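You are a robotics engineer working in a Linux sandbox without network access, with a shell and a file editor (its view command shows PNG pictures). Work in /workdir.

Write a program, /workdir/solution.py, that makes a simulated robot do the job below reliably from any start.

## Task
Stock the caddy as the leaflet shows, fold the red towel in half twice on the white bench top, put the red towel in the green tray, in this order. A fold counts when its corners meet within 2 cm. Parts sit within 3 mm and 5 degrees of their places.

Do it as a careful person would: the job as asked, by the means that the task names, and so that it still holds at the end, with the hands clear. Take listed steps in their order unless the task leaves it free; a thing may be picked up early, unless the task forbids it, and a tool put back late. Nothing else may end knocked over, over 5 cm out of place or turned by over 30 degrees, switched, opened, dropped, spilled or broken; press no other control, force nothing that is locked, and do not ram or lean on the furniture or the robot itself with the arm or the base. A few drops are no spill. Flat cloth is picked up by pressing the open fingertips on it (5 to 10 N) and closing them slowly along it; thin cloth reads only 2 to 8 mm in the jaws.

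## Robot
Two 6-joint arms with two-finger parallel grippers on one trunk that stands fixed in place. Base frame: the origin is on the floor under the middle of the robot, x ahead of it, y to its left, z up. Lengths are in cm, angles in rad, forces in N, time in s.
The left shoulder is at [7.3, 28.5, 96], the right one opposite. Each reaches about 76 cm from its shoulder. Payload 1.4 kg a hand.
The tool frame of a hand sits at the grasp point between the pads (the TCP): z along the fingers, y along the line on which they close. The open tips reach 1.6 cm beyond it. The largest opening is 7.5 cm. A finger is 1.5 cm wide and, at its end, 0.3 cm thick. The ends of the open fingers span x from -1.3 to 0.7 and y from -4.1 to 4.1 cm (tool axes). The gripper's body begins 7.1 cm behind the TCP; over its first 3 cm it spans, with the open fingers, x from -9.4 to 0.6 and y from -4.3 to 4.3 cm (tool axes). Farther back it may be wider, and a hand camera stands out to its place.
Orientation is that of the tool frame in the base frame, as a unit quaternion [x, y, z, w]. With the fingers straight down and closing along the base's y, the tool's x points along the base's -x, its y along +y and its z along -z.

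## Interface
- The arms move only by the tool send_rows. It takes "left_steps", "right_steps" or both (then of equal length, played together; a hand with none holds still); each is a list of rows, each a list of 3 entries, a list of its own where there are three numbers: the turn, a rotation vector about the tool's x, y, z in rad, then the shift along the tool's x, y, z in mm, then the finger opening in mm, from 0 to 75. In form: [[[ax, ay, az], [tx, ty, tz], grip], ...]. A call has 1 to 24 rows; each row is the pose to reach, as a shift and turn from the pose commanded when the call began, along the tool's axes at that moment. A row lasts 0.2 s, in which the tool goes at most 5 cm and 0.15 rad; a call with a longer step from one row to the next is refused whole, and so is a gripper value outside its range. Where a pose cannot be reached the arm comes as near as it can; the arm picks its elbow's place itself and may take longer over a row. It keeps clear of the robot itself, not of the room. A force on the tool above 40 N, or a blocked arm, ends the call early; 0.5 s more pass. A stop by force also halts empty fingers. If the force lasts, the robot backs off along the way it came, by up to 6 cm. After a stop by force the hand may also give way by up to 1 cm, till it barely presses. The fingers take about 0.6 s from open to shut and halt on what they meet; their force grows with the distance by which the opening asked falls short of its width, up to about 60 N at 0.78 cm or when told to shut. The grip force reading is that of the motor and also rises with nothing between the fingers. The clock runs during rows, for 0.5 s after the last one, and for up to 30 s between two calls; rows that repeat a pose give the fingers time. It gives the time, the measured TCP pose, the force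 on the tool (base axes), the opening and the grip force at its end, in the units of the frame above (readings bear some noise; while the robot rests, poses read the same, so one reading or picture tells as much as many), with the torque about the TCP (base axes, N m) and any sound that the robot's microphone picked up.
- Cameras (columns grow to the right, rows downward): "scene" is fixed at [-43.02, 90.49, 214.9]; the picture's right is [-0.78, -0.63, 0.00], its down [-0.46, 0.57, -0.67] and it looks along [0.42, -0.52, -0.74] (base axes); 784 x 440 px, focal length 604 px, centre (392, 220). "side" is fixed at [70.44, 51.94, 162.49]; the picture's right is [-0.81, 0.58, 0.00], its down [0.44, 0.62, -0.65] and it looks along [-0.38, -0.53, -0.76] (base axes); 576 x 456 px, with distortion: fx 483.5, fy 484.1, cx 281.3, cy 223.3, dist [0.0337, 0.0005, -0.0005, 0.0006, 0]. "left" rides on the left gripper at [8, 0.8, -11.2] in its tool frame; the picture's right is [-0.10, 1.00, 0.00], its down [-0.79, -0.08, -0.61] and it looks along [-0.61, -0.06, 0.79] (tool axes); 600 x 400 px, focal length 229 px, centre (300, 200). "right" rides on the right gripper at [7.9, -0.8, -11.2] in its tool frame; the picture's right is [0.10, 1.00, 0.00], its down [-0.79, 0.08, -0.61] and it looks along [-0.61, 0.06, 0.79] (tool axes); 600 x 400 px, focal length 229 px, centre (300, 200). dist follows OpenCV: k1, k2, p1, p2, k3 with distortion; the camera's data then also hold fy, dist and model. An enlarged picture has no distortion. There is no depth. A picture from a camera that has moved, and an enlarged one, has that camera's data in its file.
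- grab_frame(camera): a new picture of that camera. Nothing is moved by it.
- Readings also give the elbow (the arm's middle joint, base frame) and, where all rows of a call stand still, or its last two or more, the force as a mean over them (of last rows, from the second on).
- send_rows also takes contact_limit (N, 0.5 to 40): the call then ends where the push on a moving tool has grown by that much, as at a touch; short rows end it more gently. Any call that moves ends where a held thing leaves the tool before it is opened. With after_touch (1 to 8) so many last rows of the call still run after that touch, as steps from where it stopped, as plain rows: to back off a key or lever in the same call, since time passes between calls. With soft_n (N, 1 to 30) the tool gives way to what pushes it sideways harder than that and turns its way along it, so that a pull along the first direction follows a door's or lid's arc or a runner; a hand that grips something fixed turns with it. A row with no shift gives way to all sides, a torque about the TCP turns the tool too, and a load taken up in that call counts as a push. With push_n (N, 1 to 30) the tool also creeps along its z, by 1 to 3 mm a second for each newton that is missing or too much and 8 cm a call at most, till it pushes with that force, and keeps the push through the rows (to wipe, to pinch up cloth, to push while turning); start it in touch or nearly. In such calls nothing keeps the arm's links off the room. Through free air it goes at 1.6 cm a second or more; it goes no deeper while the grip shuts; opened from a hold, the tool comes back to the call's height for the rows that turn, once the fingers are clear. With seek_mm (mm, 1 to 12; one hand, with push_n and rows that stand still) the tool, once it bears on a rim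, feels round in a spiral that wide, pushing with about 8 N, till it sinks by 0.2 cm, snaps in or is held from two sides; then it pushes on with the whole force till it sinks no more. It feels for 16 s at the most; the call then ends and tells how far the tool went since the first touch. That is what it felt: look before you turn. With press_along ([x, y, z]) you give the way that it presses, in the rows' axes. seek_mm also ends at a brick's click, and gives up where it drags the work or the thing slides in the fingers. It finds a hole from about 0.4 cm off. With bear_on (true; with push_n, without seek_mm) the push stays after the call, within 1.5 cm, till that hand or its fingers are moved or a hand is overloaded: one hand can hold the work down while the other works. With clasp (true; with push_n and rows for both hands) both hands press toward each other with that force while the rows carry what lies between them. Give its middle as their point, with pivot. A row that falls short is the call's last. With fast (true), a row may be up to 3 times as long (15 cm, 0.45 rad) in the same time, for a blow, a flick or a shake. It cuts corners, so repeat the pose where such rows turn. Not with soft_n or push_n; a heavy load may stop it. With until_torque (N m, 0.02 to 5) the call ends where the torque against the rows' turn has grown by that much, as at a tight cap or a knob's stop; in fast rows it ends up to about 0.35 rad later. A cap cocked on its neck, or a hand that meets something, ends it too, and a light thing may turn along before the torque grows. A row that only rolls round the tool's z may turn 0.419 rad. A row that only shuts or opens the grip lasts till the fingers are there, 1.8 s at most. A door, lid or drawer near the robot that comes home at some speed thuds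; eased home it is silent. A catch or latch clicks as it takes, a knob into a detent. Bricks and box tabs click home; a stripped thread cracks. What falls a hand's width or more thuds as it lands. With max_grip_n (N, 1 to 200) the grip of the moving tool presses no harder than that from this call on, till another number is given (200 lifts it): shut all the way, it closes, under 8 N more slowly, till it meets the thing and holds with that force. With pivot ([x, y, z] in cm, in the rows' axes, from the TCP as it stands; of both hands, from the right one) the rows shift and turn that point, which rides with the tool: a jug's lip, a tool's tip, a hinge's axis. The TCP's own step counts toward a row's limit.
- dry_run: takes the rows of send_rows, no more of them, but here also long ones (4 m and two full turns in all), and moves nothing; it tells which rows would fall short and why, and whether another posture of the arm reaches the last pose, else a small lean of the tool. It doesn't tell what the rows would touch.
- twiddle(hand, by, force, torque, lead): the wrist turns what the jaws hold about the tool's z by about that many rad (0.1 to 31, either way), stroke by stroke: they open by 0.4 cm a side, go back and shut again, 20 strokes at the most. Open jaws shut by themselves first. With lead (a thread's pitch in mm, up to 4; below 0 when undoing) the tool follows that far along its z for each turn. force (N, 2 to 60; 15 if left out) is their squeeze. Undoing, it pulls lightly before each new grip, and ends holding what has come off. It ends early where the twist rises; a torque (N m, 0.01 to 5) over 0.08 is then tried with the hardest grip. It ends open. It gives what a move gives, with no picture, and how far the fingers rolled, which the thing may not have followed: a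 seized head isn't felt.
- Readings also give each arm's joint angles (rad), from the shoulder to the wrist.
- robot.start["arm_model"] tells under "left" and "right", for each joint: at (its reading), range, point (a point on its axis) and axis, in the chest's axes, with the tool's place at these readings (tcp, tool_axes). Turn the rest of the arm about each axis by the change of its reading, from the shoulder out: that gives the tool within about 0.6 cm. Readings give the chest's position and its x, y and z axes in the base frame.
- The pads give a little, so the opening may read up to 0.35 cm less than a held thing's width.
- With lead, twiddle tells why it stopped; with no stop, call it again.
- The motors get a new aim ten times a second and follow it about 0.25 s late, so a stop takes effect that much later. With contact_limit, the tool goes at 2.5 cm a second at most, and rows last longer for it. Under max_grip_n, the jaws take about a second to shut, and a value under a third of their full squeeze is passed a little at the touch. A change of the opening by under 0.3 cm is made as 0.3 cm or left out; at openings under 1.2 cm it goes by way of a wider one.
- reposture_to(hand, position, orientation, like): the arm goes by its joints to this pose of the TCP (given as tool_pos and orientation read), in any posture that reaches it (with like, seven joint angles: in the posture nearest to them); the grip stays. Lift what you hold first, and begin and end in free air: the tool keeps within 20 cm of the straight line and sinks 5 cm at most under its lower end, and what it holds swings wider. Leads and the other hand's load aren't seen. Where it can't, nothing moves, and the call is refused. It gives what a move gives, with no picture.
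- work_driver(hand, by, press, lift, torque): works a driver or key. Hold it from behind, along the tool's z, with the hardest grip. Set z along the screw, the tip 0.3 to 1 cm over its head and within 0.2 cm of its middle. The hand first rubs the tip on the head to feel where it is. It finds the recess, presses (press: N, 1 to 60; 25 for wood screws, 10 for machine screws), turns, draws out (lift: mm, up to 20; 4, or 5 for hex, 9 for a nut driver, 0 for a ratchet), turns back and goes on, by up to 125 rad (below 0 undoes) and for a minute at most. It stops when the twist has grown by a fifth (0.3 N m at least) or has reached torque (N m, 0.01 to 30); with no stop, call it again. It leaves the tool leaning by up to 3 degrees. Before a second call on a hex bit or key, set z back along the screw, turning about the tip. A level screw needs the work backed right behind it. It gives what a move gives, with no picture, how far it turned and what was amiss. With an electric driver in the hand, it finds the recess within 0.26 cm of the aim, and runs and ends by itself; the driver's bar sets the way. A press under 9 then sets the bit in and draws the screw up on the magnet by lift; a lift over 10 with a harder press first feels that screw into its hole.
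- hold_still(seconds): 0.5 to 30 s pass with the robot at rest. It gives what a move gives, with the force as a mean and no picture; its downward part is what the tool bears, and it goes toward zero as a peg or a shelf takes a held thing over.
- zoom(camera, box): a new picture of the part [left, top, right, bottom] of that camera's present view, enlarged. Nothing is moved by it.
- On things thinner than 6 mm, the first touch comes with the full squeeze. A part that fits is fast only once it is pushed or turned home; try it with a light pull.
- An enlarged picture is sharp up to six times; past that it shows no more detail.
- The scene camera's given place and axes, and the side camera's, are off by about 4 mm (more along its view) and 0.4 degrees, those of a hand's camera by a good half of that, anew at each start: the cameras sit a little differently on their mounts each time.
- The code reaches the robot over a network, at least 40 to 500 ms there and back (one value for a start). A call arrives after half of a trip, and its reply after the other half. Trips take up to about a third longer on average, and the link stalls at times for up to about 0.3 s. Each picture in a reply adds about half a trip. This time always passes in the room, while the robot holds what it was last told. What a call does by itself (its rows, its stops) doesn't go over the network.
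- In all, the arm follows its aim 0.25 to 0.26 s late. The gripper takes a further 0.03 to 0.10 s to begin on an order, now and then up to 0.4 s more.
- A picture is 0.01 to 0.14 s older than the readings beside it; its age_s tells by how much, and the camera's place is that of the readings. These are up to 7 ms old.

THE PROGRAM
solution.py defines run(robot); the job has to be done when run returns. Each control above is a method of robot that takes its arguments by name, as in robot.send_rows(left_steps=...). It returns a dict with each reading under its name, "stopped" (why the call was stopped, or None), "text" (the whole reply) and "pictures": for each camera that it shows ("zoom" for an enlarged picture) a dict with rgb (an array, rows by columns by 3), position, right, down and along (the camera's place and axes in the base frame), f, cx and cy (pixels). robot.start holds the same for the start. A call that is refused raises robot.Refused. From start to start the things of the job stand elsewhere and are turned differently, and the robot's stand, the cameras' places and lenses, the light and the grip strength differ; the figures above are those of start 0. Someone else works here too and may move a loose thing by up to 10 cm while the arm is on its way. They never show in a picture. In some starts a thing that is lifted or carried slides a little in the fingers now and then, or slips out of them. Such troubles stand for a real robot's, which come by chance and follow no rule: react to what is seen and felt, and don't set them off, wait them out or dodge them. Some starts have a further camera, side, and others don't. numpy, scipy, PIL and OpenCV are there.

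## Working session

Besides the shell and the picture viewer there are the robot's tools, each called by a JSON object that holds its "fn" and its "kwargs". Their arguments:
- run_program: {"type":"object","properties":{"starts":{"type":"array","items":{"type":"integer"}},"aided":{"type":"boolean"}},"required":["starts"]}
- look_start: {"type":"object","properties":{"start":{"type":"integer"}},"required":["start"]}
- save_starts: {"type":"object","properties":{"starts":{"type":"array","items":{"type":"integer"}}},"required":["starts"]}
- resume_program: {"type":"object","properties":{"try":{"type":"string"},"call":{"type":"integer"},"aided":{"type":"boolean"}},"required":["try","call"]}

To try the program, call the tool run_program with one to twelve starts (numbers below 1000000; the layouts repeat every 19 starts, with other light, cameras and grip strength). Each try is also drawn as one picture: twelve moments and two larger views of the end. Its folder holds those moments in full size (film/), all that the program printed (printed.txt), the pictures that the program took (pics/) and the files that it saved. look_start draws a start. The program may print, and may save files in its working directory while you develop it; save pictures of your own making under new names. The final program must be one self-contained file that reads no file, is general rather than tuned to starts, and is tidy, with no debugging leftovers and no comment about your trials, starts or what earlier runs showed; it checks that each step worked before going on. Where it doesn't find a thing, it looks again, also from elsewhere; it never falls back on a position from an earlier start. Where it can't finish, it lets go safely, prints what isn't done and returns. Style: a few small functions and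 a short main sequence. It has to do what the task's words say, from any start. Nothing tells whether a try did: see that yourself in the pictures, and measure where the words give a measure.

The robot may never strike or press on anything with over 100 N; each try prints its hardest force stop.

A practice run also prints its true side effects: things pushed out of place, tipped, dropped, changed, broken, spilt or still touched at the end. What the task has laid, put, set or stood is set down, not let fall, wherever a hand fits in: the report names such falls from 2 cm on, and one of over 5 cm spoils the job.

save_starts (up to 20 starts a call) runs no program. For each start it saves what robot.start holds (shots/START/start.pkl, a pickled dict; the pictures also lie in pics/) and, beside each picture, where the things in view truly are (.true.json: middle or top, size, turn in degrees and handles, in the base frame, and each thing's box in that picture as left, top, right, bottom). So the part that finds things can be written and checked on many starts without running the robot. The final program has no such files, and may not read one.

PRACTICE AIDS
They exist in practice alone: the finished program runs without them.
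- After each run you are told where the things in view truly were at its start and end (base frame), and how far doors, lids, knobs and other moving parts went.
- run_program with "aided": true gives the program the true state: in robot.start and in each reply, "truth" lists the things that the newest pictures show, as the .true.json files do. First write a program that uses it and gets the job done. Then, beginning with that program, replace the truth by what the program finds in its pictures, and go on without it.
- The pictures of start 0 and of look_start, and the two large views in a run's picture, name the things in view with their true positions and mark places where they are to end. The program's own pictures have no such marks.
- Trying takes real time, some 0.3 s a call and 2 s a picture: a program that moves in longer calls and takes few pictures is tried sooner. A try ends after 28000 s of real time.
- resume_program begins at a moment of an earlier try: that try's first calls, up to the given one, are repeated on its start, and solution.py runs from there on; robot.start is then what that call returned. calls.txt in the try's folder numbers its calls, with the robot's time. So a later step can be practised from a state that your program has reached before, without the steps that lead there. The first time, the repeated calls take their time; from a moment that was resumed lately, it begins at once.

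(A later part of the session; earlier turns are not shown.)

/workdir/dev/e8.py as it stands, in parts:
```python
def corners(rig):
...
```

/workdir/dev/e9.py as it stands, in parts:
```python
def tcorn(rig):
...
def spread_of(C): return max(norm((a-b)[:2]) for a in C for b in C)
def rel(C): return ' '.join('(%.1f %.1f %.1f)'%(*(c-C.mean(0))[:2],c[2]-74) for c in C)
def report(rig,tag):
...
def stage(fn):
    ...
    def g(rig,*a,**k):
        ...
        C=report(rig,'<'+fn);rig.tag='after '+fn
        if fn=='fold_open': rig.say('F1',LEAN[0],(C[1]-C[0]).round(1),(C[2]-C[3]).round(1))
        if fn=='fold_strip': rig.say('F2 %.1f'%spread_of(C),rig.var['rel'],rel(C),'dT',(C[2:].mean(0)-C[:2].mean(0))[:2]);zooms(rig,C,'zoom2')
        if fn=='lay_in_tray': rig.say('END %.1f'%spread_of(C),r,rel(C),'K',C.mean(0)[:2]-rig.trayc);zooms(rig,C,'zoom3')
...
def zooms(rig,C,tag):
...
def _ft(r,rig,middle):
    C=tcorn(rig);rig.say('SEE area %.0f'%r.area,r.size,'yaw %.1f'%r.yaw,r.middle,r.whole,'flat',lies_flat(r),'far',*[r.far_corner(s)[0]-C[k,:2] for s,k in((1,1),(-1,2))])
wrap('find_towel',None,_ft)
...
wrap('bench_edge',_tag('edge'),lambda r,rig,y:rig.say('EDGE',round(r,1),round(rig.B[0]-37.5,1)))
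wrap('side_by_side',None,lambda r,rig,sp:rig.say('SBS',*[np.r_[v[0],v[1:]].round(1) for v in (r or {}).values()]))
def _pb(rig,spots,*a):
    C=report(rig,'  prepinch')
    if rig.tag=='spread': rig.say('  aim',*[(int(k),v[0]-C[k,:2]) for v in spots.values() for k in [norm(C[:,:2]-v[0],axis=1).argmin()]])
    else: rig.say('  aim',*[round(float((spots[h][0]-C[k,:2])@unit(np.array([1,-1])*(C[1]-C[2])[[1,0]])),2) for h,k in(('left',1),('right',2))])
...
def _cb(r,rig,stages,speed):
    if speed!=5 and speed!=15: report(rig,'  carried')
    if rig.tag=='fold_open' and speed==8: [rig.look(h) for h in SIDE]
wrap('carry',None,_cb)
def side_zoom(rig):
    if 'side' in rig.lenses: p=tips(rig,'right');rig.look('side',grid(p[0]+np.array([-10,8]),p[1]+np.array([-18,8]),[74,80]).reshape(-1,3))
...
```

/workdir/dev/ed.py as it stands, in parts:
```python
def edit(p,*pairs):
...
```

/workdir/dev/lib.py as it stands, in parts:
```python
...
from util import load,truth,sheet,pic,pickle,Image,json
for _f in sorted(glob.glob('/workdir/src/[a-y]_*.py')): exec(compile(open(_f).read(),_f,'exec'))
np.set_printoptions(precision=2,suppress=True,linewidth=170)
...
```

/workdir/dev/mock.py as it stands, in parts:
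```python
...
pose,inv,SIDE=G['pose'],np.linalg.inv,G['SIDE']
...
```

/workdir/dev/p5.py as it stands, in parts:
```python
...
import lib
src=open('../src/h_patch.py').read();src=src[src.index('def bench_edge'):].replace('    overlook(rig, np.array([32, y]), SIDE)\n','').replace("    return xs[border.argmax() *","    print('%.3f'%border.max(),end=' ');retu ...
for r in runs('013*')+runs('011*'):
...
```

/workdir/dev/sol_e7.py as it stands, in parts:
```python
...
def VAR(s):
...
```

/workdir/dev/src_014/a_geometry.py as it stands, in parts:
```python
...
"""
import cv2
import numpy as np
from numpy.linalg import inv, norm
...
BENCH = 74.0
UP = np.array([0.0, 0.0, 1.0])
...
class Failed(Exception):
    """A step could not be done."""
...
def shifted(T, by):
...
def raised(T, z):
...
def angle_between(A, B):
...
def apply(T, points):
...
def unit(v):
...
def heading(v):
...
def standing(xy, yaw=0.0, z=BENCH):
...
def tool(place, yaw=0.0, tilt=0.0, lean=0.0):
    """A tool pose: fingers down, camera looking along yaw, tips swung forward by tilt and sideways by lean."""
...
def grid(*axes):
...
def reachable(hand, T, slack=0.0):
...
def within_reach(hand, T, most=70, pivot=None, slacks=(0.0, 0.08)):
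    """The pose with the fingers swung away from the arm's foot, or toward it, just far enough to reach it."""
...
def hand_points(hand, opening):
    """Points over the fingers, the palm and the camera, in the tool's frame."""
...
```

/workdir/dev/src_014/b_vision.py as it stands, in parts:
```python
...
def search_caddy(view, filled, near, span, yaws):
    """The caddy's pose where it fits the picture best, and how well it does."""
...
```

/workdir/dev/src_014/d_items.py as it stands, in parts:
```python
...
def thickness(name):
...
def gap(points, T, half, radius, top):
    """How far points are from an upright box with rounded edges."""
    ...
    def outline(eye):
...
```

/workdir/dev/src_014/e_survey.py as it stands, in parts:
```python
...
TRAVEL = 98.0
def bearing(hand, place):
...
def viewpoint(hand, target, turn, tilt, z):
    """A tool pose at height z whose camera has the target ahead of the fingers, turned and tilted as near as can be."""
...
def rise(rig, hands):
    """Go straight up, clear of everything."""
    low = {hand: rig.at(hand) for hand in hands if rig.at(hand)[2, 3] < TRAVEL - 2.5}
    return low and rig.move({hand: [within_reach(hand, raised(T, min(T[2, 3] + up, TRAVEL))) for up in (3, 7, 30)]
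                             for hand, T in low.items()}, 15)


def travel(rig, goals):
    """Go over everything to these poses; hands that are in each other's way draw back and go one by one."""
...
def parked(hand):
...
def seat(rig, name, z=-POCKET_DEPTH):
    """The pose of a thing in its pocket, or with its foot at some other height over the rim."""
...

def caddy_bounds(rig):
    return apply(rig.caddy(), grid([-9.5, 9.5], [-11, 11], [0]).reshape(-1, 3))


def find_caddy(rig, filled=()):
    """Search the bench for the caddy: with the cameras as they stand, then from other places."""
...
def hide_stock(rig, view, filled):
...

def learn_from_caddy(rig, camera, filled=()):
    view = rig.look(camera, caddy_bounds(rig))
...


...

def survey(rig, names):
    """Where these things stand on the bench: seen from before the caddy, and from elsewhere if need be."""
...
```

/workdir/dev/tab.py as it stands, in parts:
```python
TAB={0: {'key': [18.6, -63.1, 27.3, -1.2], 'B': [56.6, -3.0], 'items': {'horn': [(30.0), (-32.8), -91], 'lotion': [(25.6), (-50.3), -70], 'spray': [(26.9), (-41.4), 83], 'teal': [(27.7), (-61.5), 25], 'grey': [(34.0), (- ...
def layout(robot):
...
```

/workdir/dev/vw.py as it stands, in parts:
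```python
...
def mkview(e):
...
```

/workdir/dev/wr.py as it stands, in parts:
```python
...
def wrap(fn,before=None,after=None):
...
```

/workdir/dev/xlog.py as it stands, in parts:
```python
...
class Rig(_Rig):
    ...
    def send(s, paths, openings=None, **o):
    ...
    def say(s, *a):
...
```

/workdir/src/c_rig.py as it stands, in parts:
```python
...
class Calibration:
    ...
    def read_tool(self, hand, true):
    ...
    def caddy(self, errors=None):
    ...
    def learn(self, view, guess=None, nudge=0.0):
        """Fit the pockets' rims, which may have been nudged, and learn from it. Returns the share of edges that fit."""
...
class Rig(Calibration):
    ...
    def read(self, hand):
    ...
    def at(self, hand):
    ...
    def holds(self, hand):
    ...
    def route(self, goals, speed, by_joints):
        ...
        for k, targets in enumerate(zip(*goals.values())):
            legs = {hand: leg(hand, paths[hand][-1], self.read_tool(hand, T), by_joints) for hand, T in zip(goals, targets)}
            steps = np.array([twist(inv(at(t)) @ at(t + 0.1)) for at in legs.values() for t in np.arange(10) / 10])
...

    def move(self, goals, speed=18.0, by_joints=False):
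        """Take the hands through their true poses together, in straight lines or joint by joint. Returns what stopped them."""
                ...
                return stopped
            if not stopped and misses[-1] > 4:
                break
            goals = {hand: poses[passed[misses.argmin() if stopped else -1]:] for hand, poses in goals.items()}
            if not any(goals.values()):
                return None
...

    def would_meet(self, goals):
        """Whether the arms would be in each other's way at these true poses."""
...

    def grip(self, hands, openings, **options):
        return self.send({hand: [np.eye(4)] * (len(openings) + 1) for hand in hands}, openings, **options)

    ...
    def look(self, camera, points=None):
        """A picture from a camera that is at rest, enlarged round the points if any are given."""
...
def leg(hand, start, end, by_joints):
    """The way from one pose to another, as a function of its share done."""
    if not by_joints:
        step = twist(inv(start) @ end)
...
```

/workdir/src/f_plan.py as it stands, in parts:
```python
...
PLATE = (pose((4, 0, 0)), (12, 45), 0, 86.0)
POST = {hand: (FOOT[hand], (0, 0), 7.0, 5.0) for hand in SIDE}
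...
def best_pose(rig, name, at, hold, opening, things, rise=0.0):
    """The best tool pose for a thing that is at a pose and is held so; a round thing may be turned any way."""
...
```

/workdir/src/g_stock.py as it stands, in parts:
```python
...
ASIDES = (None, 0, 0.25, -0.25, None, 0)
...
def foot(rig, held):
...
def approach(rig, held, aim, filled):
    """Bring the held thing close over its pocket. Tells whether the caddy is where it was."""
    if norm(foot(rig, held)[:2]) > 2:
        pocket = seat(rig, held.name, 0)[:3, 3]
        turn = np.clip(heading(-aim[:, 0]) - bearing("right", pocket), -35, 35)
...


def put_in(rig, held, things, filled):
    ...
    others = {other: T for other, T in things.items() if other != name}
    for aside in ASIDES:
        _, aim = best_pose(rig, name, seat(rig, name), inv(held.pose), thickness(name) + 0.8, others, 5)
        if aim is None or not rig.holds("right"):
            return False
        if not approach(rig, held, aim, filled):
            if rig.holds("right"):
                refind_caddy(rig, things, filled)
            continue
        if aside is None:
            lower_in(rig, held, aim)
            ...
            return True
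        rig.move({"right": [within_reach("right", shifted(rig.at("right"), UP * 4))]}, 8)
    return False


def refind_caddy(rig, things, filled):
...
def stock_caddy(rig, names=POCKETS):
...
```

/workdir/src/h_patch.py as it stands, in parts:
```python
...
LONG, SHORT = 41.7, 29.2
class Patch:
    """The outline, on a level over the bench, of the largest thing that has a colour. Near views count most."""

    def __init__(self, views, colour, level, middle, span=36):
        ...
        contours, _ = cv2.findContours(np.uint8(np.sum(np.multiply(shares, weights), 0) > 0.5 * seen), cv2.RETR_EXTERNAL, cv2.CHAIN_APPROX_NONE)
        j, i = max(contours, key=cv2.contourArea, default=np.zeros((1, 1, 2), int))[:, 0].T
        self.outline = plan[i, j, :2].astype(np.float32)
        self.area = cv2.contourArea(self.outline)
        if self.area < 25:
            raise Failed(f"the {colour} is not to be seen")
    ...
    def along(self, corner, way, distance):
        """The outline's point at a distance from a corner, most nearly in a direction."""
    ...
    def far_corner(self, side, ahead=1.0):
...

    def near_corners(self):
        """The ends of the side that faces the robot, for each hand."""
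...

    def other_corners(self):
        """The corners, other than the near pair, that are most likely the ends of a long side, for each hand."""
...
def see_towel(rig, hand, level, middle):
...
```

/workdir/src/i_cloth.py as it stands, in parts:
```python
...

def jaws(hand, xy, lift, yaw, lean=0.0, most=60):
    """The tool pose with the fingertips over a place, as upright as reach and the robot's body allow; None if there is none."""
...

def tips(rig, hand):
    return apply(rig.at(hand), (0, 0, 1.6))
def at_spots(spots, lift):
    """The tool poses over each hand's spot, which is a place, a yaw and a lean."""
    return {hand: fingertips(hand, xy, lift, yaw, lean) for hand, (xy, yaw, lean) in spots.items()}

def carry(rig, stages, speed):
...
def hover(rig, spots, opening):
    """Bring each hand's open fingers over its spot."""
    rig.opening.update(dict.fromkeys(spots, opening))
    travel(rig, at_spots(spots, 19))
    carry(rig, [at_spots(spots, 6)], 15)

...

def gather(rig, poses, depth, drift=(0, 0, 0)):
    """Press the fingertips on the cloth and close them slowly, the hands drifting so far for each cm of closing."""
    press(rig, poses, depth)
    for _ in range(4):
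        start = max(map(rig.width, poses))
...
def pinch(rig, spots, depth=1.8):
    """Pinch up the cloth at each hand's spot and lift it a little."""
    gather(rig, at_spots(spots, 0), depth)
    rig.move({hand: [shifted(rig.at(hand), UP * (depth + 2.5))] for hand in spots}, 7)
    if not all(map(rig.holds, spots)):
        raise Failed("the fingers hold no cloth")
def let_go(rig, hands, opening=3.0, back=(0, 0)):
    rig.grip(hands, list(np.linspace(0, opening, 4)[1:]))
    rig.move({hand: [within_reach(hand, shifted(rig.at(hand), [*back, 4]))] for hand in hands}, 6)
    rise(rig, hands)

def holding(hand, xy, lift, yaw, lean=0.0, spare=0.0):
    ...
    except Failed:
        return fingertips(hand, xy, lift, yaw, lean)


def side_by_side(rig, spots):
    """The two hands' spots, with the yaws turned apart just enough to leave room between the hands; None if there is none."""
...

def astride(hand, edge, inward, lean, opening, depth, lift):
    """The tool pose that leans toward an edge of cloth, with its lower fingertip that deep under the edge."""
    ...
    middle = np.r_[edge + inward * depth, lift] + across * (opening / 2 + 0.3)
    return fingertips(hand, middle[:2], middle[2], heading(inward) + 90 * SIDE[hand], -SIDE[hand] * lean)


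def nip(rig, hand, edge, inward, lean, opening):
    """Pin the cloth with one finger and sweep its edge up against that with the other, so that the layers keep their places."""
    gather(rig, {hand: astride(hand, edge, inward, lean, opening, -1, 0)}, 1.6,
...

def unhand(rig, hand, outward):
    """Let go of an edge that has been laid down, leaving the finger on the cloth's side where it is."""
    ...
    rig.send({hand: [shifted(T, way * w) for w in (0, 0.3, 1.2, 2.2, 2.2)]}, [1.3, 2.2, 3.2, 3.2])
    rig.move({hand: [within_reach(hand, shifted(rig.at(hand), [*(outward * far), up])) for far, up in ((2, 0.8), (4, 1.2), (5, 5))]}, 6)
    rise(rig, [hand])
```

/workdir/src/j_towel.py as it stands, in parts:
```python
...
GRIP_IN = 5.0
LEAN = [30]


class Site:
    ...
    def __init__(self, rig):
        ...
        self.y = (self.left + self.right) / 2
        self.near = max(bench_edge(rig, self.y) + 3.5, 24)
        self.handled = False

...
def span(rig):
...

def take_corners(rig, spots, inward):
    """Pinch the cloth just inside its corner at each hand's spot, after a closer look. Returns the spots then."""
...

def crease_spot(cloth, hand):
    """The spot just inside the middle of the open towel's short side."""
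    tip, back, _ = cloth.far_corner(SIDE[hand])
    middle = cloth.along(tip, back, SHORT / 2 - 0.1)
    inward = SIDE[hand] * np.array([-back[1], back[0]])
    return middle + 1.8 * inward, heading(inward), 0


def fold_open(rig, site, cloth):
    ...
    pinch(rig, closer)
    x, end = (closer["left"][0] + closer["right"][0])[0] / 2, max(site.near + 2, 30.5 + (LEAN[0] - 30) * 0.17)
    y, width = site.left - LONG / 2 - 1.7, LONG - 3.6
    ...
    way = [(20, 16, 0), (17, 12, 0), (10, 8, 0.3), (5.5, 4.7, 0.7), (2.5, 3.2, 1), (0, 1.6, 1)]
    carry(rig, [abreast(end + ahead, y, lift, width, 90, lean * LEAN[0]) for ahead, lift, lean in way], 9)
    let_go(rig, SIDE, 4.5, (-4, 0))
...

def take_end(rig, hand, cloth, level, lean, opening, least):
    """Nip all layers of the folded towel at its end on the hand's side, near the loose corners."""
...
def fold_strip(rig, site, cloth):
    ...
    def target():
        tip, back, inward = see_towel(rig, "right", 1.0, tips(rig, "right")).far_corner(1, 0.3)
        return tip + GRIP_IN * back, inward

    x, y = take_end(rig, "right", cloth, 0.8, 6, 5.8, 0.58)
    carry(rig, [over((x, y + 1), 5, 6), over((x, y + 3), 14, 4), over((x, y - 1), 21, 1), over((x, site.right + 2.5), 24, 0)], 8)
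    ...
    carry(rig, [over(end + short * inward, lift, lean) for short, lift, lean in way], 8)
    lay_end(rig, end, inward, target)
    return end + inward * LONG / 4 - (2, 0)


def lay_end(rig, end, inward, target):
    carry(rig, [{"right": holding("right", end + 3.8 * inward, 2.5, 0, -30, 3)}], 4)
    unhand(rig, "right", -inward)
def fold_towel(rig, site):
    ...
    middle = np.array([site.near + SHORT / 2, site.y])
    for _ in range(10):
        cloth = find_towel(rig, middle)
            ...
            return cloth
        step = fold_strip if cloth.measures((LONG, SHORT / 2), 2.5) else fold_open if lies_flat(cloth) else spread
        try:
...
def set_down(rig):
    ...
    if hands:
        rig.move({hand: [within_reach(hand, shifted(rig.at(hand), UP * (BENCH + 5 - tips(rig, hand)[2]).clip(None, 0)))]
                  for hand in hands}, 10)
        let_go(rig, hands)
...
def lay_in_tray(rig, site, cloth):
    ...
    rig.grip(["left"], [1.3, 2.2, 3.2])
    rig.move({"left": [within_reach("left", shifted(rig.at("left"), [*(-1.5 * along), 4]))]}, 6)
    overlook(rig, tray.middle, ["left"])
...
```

```bash
cd /workdir; cp -r src dev/src_015; cd dev; cat > /tmp/p1.py <<'E'
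from ed import edit
S='/workdir/src/'
edit(S+'c_rig.py',
('''            legs = {hand: leg(hand, paths[hand][-1], self.read_tool(hand, T), by_joints) for hand, T in zip(goals, targets)}''',
'''            legs = {hand: leg(hand, paths[hand][-1], self.read_tool(hand, T), by_joints) for hand, T in zip(goals, targets)}'''),
('''            if not stopped and misses[-1] > 4:
                break
            goals = {hand: poses[passed[misses.argmin() if stopped else -1]:] for hand, poses in goals.items()}
''','''            fell_short = not stopped and misses[-1] > 4
            if fell_short and by_joints and misses[0] < 1:
                break
            by_joints = by_joints or fell_short
            goals = {hand: poses[passed[misses[:-1].argmin() if stopped or fell_short else -1]:] for hand, poses in goals.items()}
'''),
(('    def would_meet','    def grip('),'''    def shift(self, hands, offsets, speed):
        """Take the hands through these offsets from where they are."""
        return self.move({hand: [shifted(self.at(hand), by) for by in offsets] for hand in hands}, speed)

'''),
('''    """The way from one pose to another, as a function of its share done."""
''','''    """The way from one pose to another, which leans if the joints' ranges call for that, as a function of its share done."""
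    with suppress(Failed):
        end = within_reach(hand, end, slacks=[0.03])
'''))
edit(S+'a_geometry.py',('import cv2\n','from contextlib import suppress\n\nimport cv2\n'))
edit(S+'e_survey.py',
('''[within_reach(hand, raised(T, min(T[2, 3] + up, TRAVEL))) for up in (3, 7, 30)]
                             for hand, T in low.items()}, 15)''','''[raised(T, min(T[2, 3] + up, TRAVEL)) for up in (3, 7, 30)] for hand, T in low.items()}, 15)'''),
('''def caddy_bounds(rig):
    return apply(rig.caddy(), grid([-9.5, 9.5], [-11, 11], [0]).reshape(-1, 3))''','''def caddy_bounds(rig, scale=1.0):
    return apply(rig.caddy(), scale * grid([-9.5, 9.5], [-11, 11], [0]).reshape(-1, 3))'''),
(('def learn_from_caddy','def survey'),'''def learn_from_caddy(rig, camera, filled=(), scale=1.0):
    """Find the caddy in a new picture, whose camera may look some degrees too high or low, and learn from it."""
    view = rig.look(camera, caddy_bounds(rig, scale))
    eye, best = view.T, (-1.0, None)
    for nod in np.radians([0, 2.5, -2.5, 5, -5, 7.5, -7.5]):
        view.T = eye @ pose(turn=(nod, 0, 0))
        T, score = search_caddy(view, filled, rig.caddy()[:2, 3], 8, heading(rig.caddy()[:, 0]) + np.arange(-10.5, 11, 1.5))
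        best = max(best, (score, eye @ inv(view.T) @ T), key=lambda option: option[0])
        if score > 0.6:
            break
    view.T = rig.caddy() @ inv(best[1]) @ eye
    hide_stock(rig, view, filled)
    return best[0] > 0.3 and rig.learn(view, best[1]) > 0.3


def calibrate(rig):
    """Look at the caddy from several sides with each hand, to learn where the hands and cameras truly are."""
    views = {"right": [(0, 22, 97), (50, 18, 95), (15, 40, 95), (-35, 25, 96), (65, 30, 97)],
             "left": [(0, 40, 100), (-28, 45, 97), (-15, 30, 103)]}
    for hand, other in (("right", "left"), ("left", "right")):
        learnt = 0
        for turn, tilt, z in views[hand] + [(turn + 10, tilt, z + 4) for turn, tilt, z in views[hand]]:
            if learnt < len(views[hand]):
                travel(rig, {hand: viewpoint(hand, rig.caddy()[:3, 3], turn, tilt, z), other: parked(other)})
                learnt += learn_from_caddy(rig, hand, scale=1.0 if learnt else 1.7)
        if not learnt:
            raise Failed(f"the {hand} hand's camera does not find the caddy")
    travel(rig, {hand: parked(hand) for hand in SIDE})
    for camera in set(rig.lenses) - set(SIDE):
        learn_from_caddy(rig, camera)


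'''))
edit(S+'g_stock.py',
('''    if norm(foot(rig, held)[:2]) > 2:
''','''    if norm(foot(rig, held)[:2]) > 2 or angle_between(rig.at("right"), aim) > 30:
'''),
('''        rig.move({"right": [within_reach("right", shifted(rig.at("right"), UP * 4))]}, 8)
''','''        rig.shift(["right"], [UP * 4], 8)
'''),
('''    for aside in ASIDES:
        _, aim = best_pose(rig, name, seat(rig, name), inv(held.pose), thickness(name) + 0.8, others, 5)
        if aim is None or not rig.holds("right"):
            return False
        if not approach(rig, held, aim, filled):
            if rig.holds("right"):
                refind_caddy(rig, things, filled)
            continue
''','''    aim = None
    for aside in ASIDES:
        if aim is None:
            _, aim = best_pose(rig, name, seat(rig, name), inv(held.pose), thickness(name) + 0.8, others, 5)
        if aim is None or not rig.holds("right"):
            return False
        if not approach(rig, held, aim, filled):
            if rig.holds("right"):
                refind_caddy(rig, things, filled)
            aim = None
            continue
'''))
edit(S+'h_patch.py',
('''    """The outline, on a level over the bench, of the largest thing that has a colour. Near views count most."""''',
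'''    """The outline, on a level over the bench, of a large thing near a place that has a colour. Near views count most."""'''),
('''        j, i = max(contours, key=cv2.contourArea, default=np.zeros((1, 1, 2), int))[:, 0].T
''','''        j, i = max(contours, default=np.zeros((1, 1, 2), int),
                   key=lambda ring: cv2.contourArea(ring) / (25 - min(cv2.pointPolygonTest(ring, (300, 300), True), 0)))[:, 0].T
'''),
('''        if self.area < 25:''','''        if self.area < 8:'''),
(('    def near_corners','    def other_corners'),'''    def corners(self, ahead):
        """The far pair (ahead is 1) or the near pair (-1) of an open towel's corners, for each hand."""
        return {hand: self.outline[(self.outline @ (ahead, side)).argmax()] for hand, side in SIDE.items()}

    def near_corners(self):
        """The ends of the side that faces the robot, for each hand."""
        ring = cv2.approxPolyDP(cv2.convexHull(self.outline), 0.5, True)[:, 0]
        k = (np.roll(ring, 1, 0) - ring)[:, 1].argmax()
        return {"left": ring[k - 1], "right": ring[k]}

'''))
edit(S+'i_cloth.py',
(('def jaws','def tips'),'''def jaws(hand, xy, lift, yaw, tilt, lean=0.0, most=60):
    """The tool pose with the fingertips over a place, tilted as nearly so as reach and the robot's body allow; None if there is none."""
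    tip = np.array([*xy[:2], BENCH + lift])
    for angle in sorted(range(-16, most + 1, 2), key=lambda angle: abs(angle - tilt)):
        T = tool((0, 0, 0), yaw, angle, lean)
        T = shifted(T, tip + UP * 0.6 * abs(np.sin(np.radians(angle))) - apply(T, (0, 0, 1.6)))
        if reachable(hand, T) and min(gap(apply(T, hand_points(hand, 4)), *box).min() for box in (PLATE, POST[hand])) > 2.5:
            return T
    return None


def fingertips(hand, xy, lift, yaw, tilt=4, lean=0.0):
    """The same, with the yaw giving way toward the arm's own direction where it must."""
    toward = (bearing(hand, xy) - yaw + 180) % 360 - 180
    for share in np.arange(0, 1.01, 0.1):
        T = jaws(hand, xy, lift, yaw + share * toward, tilt, lean * (1 - share), 70 if abs(toward) * (1 - share) < 35 else 40)
        if T is not None:
            return T
    for turn in (20, -20, 40, -40, 60, -60):
        T = jaws(hand, xy, lift, yaw + turn, tilt)
        if T is not None:
            return T
    raise Failed(f"{np.round(xy)} is out of the {hand} hand's reach")


'''),
('''a place, a yaw and a lean."""
    return {hand: fingertips(hand, xy, lift, yaw, lean) for hand, (xy, yaw, lean) in spots.items()}''','''a place, a yaw and a tilt."""
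    return {hand: fingertips(hand, xy, lift, yaw, tilt) for hand, (xy, yaw, tilt) in spots.items()}'''),
('''    """Bring each hand's open fingers over its spot."""
    rig.opening.update(dict.fromkeys(spots, opening))
    travel(rig, at_spots(spots, 19))
''','''    """Bring each hand's open fingers over its spot; an idle hand gets out of the way."""
    rig.opening.update(dict.fromkeys(spots, opening))
    travel(rig, {**{hand: parked(hand) for hand in SIDE if not rig.holds(hand)}, **at_spots(spots, 19)})
'''),
('''    rig.move({hand: [shifted(rig.at(hand), UP * (depth + 2.5))] for hand in spots}, 7)
''','''    rig.shift(spots, [UP * (depth + 2.5)], 7)
'''),
('''    rig.move({hand: [within_reach(hand, shifted(rig.at(hand), [*back, 4]))] for hand in hands}, 6)
''','''    rig.shift(hands, [(*back, 4)], 6)
'''),
('return fingertips(hand, xy, lift, yaw, lean)\n','return fingertips(hand, xy, lift, yaw, 4, lean)\n'),
(('def side_by_side','def astride'),''),
('heading(inward) + 90 * SIDE[hand], -SIDE[hand] * lean)','heading(inward) + 90 * SIDE[hand], 4, -SIDE[hand] * lean)'),
('''    rig.move({hand: [within_reach(hand, shifted(rig.at(hand), [*(outward * far), up])) for far, up in ((2, 0.8), (4, 1.2), (5, 5))]}, 6)
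''','''    rig.shift([hand], [(*(outward * far), up) for far, up in ((2, 0.8), (4, 1.2), (5, 5))], 6)
'''))
edit(S+'j_towel.py',
('LEAN = [30]\n','VAR = dict(tilt=22, crease=14.5)\n'),
('+ 3.5, 24)\n        self.handled = False','+ 3.5, 24.5)\n        self.spreads = 0'),
(('def take_corners','def crease_spot'),'''def take_corner(rig, hand, cloth, corner):
    """Pinch the cloth just inside a corner, after a closer look. The tilt keeps the fingers off folds farther in. Returns the spot."""
    inward = unit(cloth.middle - corner)
    yaw = np.clip(heading(inward), -50, 50) if inward[0] > 0 else np.clip(heading(inward), -90, 90)
    tilt = VAR["tilt"] if hand == "left" else 4
    hover(rig, {hand: (corner + 1.2 * inward, yaw, tilt)}, 3.8)
    off = see_towel(rig, hand, 0.4, corner).outline - corner
    tip = off[(off @ inward + 0.4 * norm(off, axis=1)).argmin()]
    if norm(tip) > 4:
        raise Failed("the towel's corner is not where it was")
    spot = corner + tip + 1.2 * inward, yaw, tilt
    pinch(rig, {hand: spot})
    return spot


def take_side(rig, cloth, corners):
    """Pinch the right corner, draw it away until the other hand has room, and pinch the left one. Returns the hands' spots."""
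    xy, yaw, tilt = take_corner(rig, "right", cloth, corners["right"])
    away = xy - corners["left"]
    xy = xy + unit(away) * max(27 - norm(away), 0)
    xy[0] = max(xy[0], 27)
    carry(rig, [at_spots({"right": (xy, yaw, tilt)}, 7)], 8)
    return {"right": (xy, yaw, tilt), "left": take_corner(rig, "left", cloth, corners["left"])}


def long_side(site, cloth):
    """The corners by which to lift the towel: the near ones, unless those lie too close to the robot or have not served."""
    if cloth.area > 0.7 * LONG * SHORT:
        return cloth.corners(-1 if min(corner[0] for corner in cloth.corners(-1).values()) > VAR["near"] else 1)
    return cloth.other_corners() if site.spreads else cloth.near_corners()


def spread(rig, site, cloth):
    """Lift the towel by two corners, draw it taut and drag it down flat toward the robot."""
    spots = take_side(rig, cloth, long_side(site, cloth))
    x, across = max(site.near + 9, 35), unit(spots["left"][0] - spots["right"][0])
    width, yaw = max(27, span(rig) - 2), 45 if abs(spots["left"][1]) < 70 else 70
    middle = np.array([max(x - 2, (spots["left"][0] + spots["right"][0])[0] / 2), site.y])
    wide = {hand: (middle + SIDE[hand] * across * width / 2, *spot[1:]) for hand, spot in spots.items()}
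    carry(rig, [at_spots(spots, 8), at_spots(wide, 17), abreast(x, site.y, 31, max(33, width), yaw)], 11)
    site.spreads += 1
    while span(rig) < 37.5:
        width = span(rig)
        carry(rig, [abreast(x, site.y, 31, width + 1.4, yaw)], 5)
        if span(rig) < width + 0.7:
            break
    width, far = span(rig) - 0.8, min(site.near + 35.5, 71)
    way = [(far + 2, 30.5), (far - 4, 26), (site.near + 20, 20), (site.near + 10, 9.5), (site.near + 3.5, 3.5), (site.near, 1.2)]
    carry(rig, [abreast(x, site.y, lift, width, yaw) for x, lift in way], 11)
    let_go(rig, SIDE, 3, (-1.5, 0))
    return np.array([site.near + SHORT / 2, site.y])


def lies_flat(cloth, slack):
    """Whether the towel lies open with its long sides across, its short sides straight and shortened by no more than the slack."""
    far, near = [cloth.far_corner(side) for side in SIDE.values()], cloth.corners(-1).values()
    square = all(abs(back @ inward) < 0.22 and norm(cloth.along(tip, back, 17) - tip - 17 * back) < 0.9
                 and SHORT - slack < norm(other - tip) < SHORT + 2 for (tip, back, inward), other in zip(far, near))
    return square and abs(norm(far[0][0] - far[1][0]) - LONG) < 1.6 and cloth.area > 0.88 * LONG * SHORT


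'''),
('SHORT / 2 - 0.1)','VAR["crease"])'),
('heading(inward), 0\n','heading(inward), 4\n'),
('max(site.near + 2, 30.5 + (LEAN[0] - 30) * 0.17)','max(site.near + 2, 31.5)'),
('lean * LEAN[0])','lean * 35)'),
('''fold_open if lies_flat(cloth) else spread''','''fold_open if lies_flat(cloth, 1.2 if site.spreads < 3 else 5) else spread'''),
('return tip + GRIP_IN * back, inward','return tip + (GRIP_IN + 0.6) * back, inward'),
('''        rig.move({hand: [within_reach(hand, shifted(rig.at(hand), UP * (BENCH + 5 - tips(rig, hand)[2]).clip(None, 0)))]
                  for hand in hands}, 10)''','''        rig.move({hand: [raised(rig.at(hand), min(rig.at(hand)[2, 3], BENCH + 7))] for hand in hands}, 10)'''),
('''    rig.move({"left": [within_reach("left", shifted(rig.at("left"), [*(-1.5 * along), 4]))]}, 6)''','''    rig.shift(["left"], [(*(-1.5 * along), 4)], 6)'''),
)
E
PYTHONPATH=. python3 /tmp/p1.py; grep -n "within_reach" ../src/g_stock.py | cut -c1-170; cat mock.py | cut -c1-250
```

```text
79:    above = within_reach("right", raised(grasp, BENCH + height(name) + 3.5))
81:    if travel(rig, {"right": within_reach("right", raised(above, TRAVEL))}) or rig.move({"right": [above]}):
88:        rig.move({"right": [within_reach("right", raised(above, TRAVEL))]}, by_joints=True)
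93:        if rig.move({"right": [within_reach("right", raised(grasp, z))]}, 8):
123:    return within_reach("right", T, pivot=at[:3, 3])
171:        travel(rig, {"right": within_reach("right", raised(over_pocket(rig, held, aim, 0), TRAVEL))})
228:    travel(rig, {"right": within_reach("right", raised(T, TRAVEL))})
230:        rig.move({"right": [within_reach("right", shifted(T, UP * up), pivot=held.stood[:3, 3])]}, speed)
import sys,os,pickle,json,numpy as np
from scipy.spatial.transform import Rotation
from util import load,truth
G={};exec(compile(open('/workdir/solution.py').read(),'solution.py','exec'),G)
pose,inv,SIDE=G['pose'],np.linalg.inv,G['SIDE']
class Mock:
    class Refused(Exception): pass
    def __init__(s,k):
        s.start=load(k);s.start['truth']=truth(k,'side')+truth(k);s.r={a:b for a,b in s.start.items() if a!='pictures'};s.t=0
        s.T={h:pose(s.r[h+'_tool_pos'],Rotation.from_quat(s.r[h+'_orientation']).as_matrix()) for h in SIDE}
        s.m={h:inv(s.T[h])@G['camera_pose'](s.start['pictures'][h]) for h in SIDE}
    def send_rows(s,**k):
        for h in SIDE:
            if h+'_steps' in k:
                R=k[h+'_steps'];assert 1<=len(R)<=24;p=s.T[h];A=p
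                for rv,t,g in R:
                    T=A@pose(np.array(t)/10,rv);d=G['twist'](inv(p)@T);p=T
                    assert np.linalg.norm(d[:3])<=.15 and np.linalg.norm(d[3:])<=5 and 0<=g<=75,(d,g)
                    q=G['joints'](h,T)
                    if not((q>G['JOINT_LOW']-[0,.08,.2,.05,.1,.08]).all() and (q<G['JOINT_HIGH']+[0,.05,.2,.05,.1,.08]).all()): s.lim(h,T,q)
                s.T[h]=T;s.r[h+'_tool_pos']=T[:3,3].tolist();s.r[h+'_orientation']=Rotation.from_matrix(T[:3,:3]).as_quat().tolist();s.r[h+'_width']=g/10 or s.r.get('fakew',0);n=len(R)
        s.t+=.5+.2*n;s.r.update(t=s.t,stopped=None,text='');return dict(s.r)
    def lim(s,h,T,q):
        import traceback;w=[f.name for f in traceback.extract_stack()][3:7]
        if w!=getattr(s,'w',0): print('  !!limit',h,T[:3,3].round(1),q.round(2),*w)
        s.w=w
    def pic(s,c):
        p=dict(s.start['pictures'][c])
        if c in SIDE: T=s.T[c]@s.m[c];p.update(position=T[:3,3],right=T[:3,0],down=T[:3,1],along=T[:3,2])
        return p
    def hold_still(s,seconds): return dict(s.r)
    def dry_run(s,**k): return dict(text='')
    def grab_frame(s,camera): return dict(pictures={camera:s.pic(camera)})
    def zoom(s,camera,box):
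        h,w=s.start['pictures'][camera]['rgb'].shape[:2];assert 0<=box[0]<box[2]<=w and 0<=box[1]<box[3]<=h,box
        return dict(pictures={'zoom':s.pic(camera)})
import lib,cv2
def poly(P):
    P=np.array(P,float);o=np.concatenate([np.linspace(a,b,300) for a,b in zip(P,np.roll(P,-1,0))]).astype(np.float32)
    p=G['Patch'].__new__(G['Patch']);p.outline=o;p.area=cv2.contourArea(o);p.whole=True
    m,size,yaw=cv2.minAreaRect(o);p.middle,p.size=np.array(m),np.array(sorted(size));p.yaw=(yaw+90*(size[1]>size[0])+90)%180-90;return p
def box(x0,x1,y0,y1): return poly([(x0,y0),(x1,y0),(x1,y1),(x0,y1)])
def fake(k):
    it=lib.true_items(k);B=lib.bench_of(k);y=B[1]
    G['survey']=lambda rig,names:{n:it[n] for n in names}
    G['stands_near']=lambda view,name,T,span:T
    G['sight']=lambda rig,held,filled:held.measure(rig.look('right')) or True
    G['is_seated']=lambda rig,name:G['rise'](rig,['right']) or True
    C=np.array([t for t in truth(k)+truth(k,'side') if t['name']=='red towel'][0]['own_corners'])[:,:2]
    xe=max(24,B[0]-34)-1;xB=max(B[0]-33,33)
    def see(rig,hands=0,level=0,middle=0):
        t=rig.tag;rig.robot.r['fakew']=1.2
        if t in('start','spread'): return poly([C[0],C[3],C[2],C[1]+(0,4)])
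        if t in('after spread','fold_open'): return box(xe,xe+29.2,y-21.8,y+19.9)
        if t=='after fold_open' or t=='fold_strip' and rig.opening['right']: return box(xB,xB+14.6,y-18.3,y+23.4)
        if t=='fold_strip': return box(xB,xB+14.6,y-25,y-4)
        return box(xB,xB+14.6,y-21,y)
    G['see_towel']=see;G['find_towel']=lambda rig,m:G['overlook'](rig,np.clip(m,(28,-25),(62,60)),SIDE) or G['overlook'](rig,np.clip(m+(6,0),(28,-25),(62,60)),SIDE) or G['overlook'](rig,np.clip(m-(5,0),(28,-25),(62,60)),SIDE) or see(rig)
    def tray(rig): G['overlook'](rig,np.array([45,40]),['left']);G['overlook'](rig,B[:2]+[-17,36],['left']);return box(B[0]-31.5,B[0]-2.5,y+25,y+47)
    G['find_tray']=tray
    G['bench_edge']=lambda rig,y:G['overlook'](rig,np.array([32,y]),SIDE) or B[0]-37.5
    tk=G.setdefault('tk',G['take']);G['take']=lambda rig,name,things:(rig.robot.r.update(fakew=G['thickness'](name)),tk(rig,name,things))[1]
    G['stock_caddy']=G['stock_caddy'] if len(sys.argv)>2 else lambda rig:None
    G['calibrate']=lambda rig:None
    G['find_caddy']=lambda rig,*a:rig.reset('caddy',[*(B[:2]+[-8.5,-37.5]),0])
os.makedirs('/tmp/mock',exist_ok=True);os.chdir('/tmp/mock')
for k in eval(sys.argv[1]):
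    print('=====',k);fake(k);G['run'](Mock(k));os.system('rm -f views.pkl; grep -A22 "Traceback" log.txt;grep "FAIL\\|DONE\\|BLOCK" log.txt|cut -c1-200|head -5; rm -f log.txt')
```

```bash
cd /workdir/dev; cat > /tmp/p2.py <<'E'
from ed import edit
S='/workdir/src/'
edit(S+'i_cloth.py',
('''def gather(rig, poses, depth, drift=(0, 0, 0)):
    """Press the fingertips on the cloth and close them slowly, the hands drifting so far for each cm of closing."""
    press(rig, poses, depth)
''','''def gather(rig, poses, depth, drift=(0, 0, 0)):
    """Close the pressing fingertips slowly, the hands drifting so far for each cm of closing."""
'''),
('''    gather(rig, at_spots(spots, 0), depth)
''','''    press(rig, at_spots(spots, 0), depth)
    gather(rig, at_spots(spots, 0), depth)
'''),
(('def nip(','def unhand'),'''def drag(rig, hand, way, distance):
    """Slide the pressing fingertips by small steps until they have come so far."""
    start = tips(rig, hand)
    for _ in range(12):
        if (tips(rig, hand) - start)[:2] @ way < distance - 0.15:
            rig.send({hand: [rig.read(hand), shifted(rig.read(hand), [*(0.4 * way), 0])]})


def nip(rig, hand, edge, inward, lean, opening, slack=0.0):
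    """Pin the cloth with one finger, push its top layer in by the slack, and sweep the edges up with the other finger."""
    poses = {hand: astride(hand, edge, inward, lean, opening, -1 - slack, 0)}
    press(rig, poses, 1.6)
    drag(rig, hand, inward, slack)
    gather(rig, poses, 1.6, np.r_[inward * np.cos(np.radians(lean)), -0.6 * np.sin(np.radians(lean))] / 2)


'''))
edit(S+'j_towel.py',('VAR = dict(tilt=22, crease=14.5)','VAR = dict(tilt=22, crease=14.5, near=25.5, lean=6, open=5.8, slack=0)'),
('def take_end(rig, hand, cloth, level, lean, opening, least):','def take_end(rig, hand, cloth, level, lean, opening, least, slack=0.0):'),
('nip(rig, hand, edge, inward, lean, opening)\n','nip(rig, hand, edge, inward, lean, opening, slack)\n'),
('0.8, 6, 5.8, 0.58)','0.8, VAR["lean"], VAR["open"], 0.58, VAR["slack"])'),
('    lay_end(rig, end, inward, target)\n','    lay_end(rig, end, inward)\n'),
('def lay_end(rig, end, inward, target):','def lay_end(rig, end, inward):'),
('end + 3.8 * inward, 2.5','end + (VAR["open"] - 2) * inward, 2.5'))
s=open('/workdir/dev/e9.py').read()
s=s[:s.index('def side_zoom')].replace("wrap('side_by_side'","#").replace("LEAN[0],","VAR['crease'],").replace("rig.var['rel'],rel(C)","rig.var,rel(C)").replace("lies_flat(r)","lies_flat(r,1.2),[round(float(norm(r.corners(1)[h]-r.corners(-1)[h])),1) for h in SIDE]")
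s=s.replace(";zooms(rig,C,'zoom2')",";zooms(rig,C,'zoom2');post(rig)").replace("if rig.tag=='fold_open' and speed==8: [rig.look(h) for h in SIDE]","")
s=s.replace("if rig.tag=='spread': rig.say('  aim',","if rig.tag=='spread': rig.say('  aim',[round(float(np.degrees(np.arcsin(-rig.at(h)[2,0])))) for h in spots],")
s+='''wrap('drag',lambda rig,h,w,d:d and report(rig,'  predrag'),lambda r,rig,h,w,d:d and report(rig,'  dragged'))
wrap('lay_end',lambda rig,end,inward:rig.say('  target',end-tcorn(rig)[1,:2],inward))
_nip=nip
def nip(rig,hand,edge,inward,*a):
    k=rig.var.get('tuck')
    if k and hand=='right':
        xy=edge+inward*9+[1.5,0];rig.opening[hand]=4.5;P=at_spots({hand:(xy,0,4)},.4);carry(rig,[at_spots({hand:(xy,0,4)},5)],15);press(rig,P,1.5);report(rig,'  pretuck')
        rig.grip([hand],list(np.linspace(4.5,4.5-k,6)[1:])+[4.5-k]);report(rig,'  tucked');rig.shift([hand],[UP*5],7);report(rig,'  lifted');rig.opening[hand]=a[1]
    _nip(rig,hand,edge,inward,*a)
def post(rig):
    C=tcorn(rig);e=(C[2]-C[3])[1];rig.tag='post'
    if e<1.3 or spread_of(C)>5: return
    xy=C[3,:2]+[-3,-5];hover(rig,{'right':(xy,0,4)},1.0);press(rig,at_spots({'right':(xy,0,4)},1.0),.8);drag(rig,'right',np.array([0,1.]),e-.5);rig.shift(['right'],[UP*6],7);rise(rig,['right'])
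    C=report(rig,'posted');rig.say('F2b %.1f'%spread_of(C),'by %.1f'%(e-.5),rel(C))
def run(robot):
    rig=Rig(robot);s=layout(robot);i=ST.index(s) if s in ST else 0
    rig.var=[dict(slack=1.5,lean=2),dict(tuck=2.),dict(slack=1.5),dict(slack=2.2,lean=0),dict(tuck=3.),dict(open=4.6)][i%6];VAR.update(rig.var,tilt=[22,32][i//2%2],crease=[14.5,14.0][i//6])
    try:
        rig.tag='find';find_caddy(rig);rig.tag='cal';calibrate(rig)
        rig.off=rig.caddy()@inv(standing(np.add(TAB[s]['B'],[-8.5,-37.5]),0,77));rig.say('layout',s,VAR,rig.off[:2,3])
        rig.B=apply(rig.off,[*TAB[s]['B'],74])[:2];rig.trayc=rig.B+[-17,36]
        try: stock_caddy(rig);rig.say('STOCKED')
        except Failed as e: rig.say('FAILED',e)
        rig.extra=dict(off=rig.off);rig.tag='site';site=Site(rig);rig.tag='start';rig.say('DONE',lay_in_tray(rig,site,fold_towel(rig,site)))
    except Exception: rig.say(traceback.format_exc())
ST=[18,2,1,5,10,9,13,16,17,7,0,15]
'''
open('/workdir/dev/e10.py','w').write(s)
E
PYTHONPATH=. python3 /tmp/p2.py; sed -i "s/for _ in range(10):\n        cloth/XX/" ../src/j_towel.py; sed -i 's/^    for _ in range(10):$/    for _ in range(7):/' ../src/j_towel.py; cd ..; dev/build.sh dev/xlog.py dev/tab.py dev/wr.py dev/e10.py; cd dev; time python3 mock.py "[18,2,1,5,10,9,13,16,17,7,0,15]"; python3 - <<'E'
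from vw import *
class R(Calibration):
    def look(s,c,p): return s.v
for s in ('015_start58','015_start67','015_start62'):
    for e in views(s):
        if e['tag']=='cal' and e['cam']=='left':
            r=R(e['mounts']);r.errors=e['errors'].copy();r.doubt=e['doubt'].copy();r.v=mkview(e);import time;t=time.time()
            print(s,learn_from_caddy(r,'left'),r.errors[:6].round(3),round(time.time()-t,1))
E
```

```text
1790 solution.py
[165 1 p4] DONE False
[167 1 p4] DONE False
[162 1 p4] DONE False
[164 1 p4] DONE False
[168 1 p4] DONE False
[164 1 p4] DONE False
[162 1 p4] DONE False
[168 1 p4] DONE False
[162 1 p4] DONE False
[162 1 p4] DONE False
[171 1 p4] DONE False
[163 1 p4] DONE False
===== 18
===== 2
===== 1
===== 5
===== 10
===== 9
===== 13
===== 16
===== 17
===== 7
===== 0
===== 15
015_start58 True [-0.    0.01  0.01  0.08 -0.    0.07] 0.8
015_start58 True [0.   0.01 0.01 0.08 0.   0.07] 0.5
015_start58 True [ 0.    0.01  0.01  0.08 -0.    0.07] 0.5
015_start67 True [ 0.02  0.01  0.    0.05  0.01 -0.04] 0.5
015_start67 True [ 0.01  0.01  0.01  0.05  0.03 -0.05] 0.9
015_start67 True [ 0.01  0.01  0.01  0.04  0.02 -0.05] 0.9
015_start62 True [-0.01  0.    0.    0.01  0.03  0.02] 0.2
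015_start62 True [-0.01  0.    0.    0.01  0.03  0.01] 0.2
015_start62 True [-0.01  0.    0.    0.01  0.03  0.01] 0.2
real	0m11.458s
user	0m11.294s
sys	0m0.285s
```

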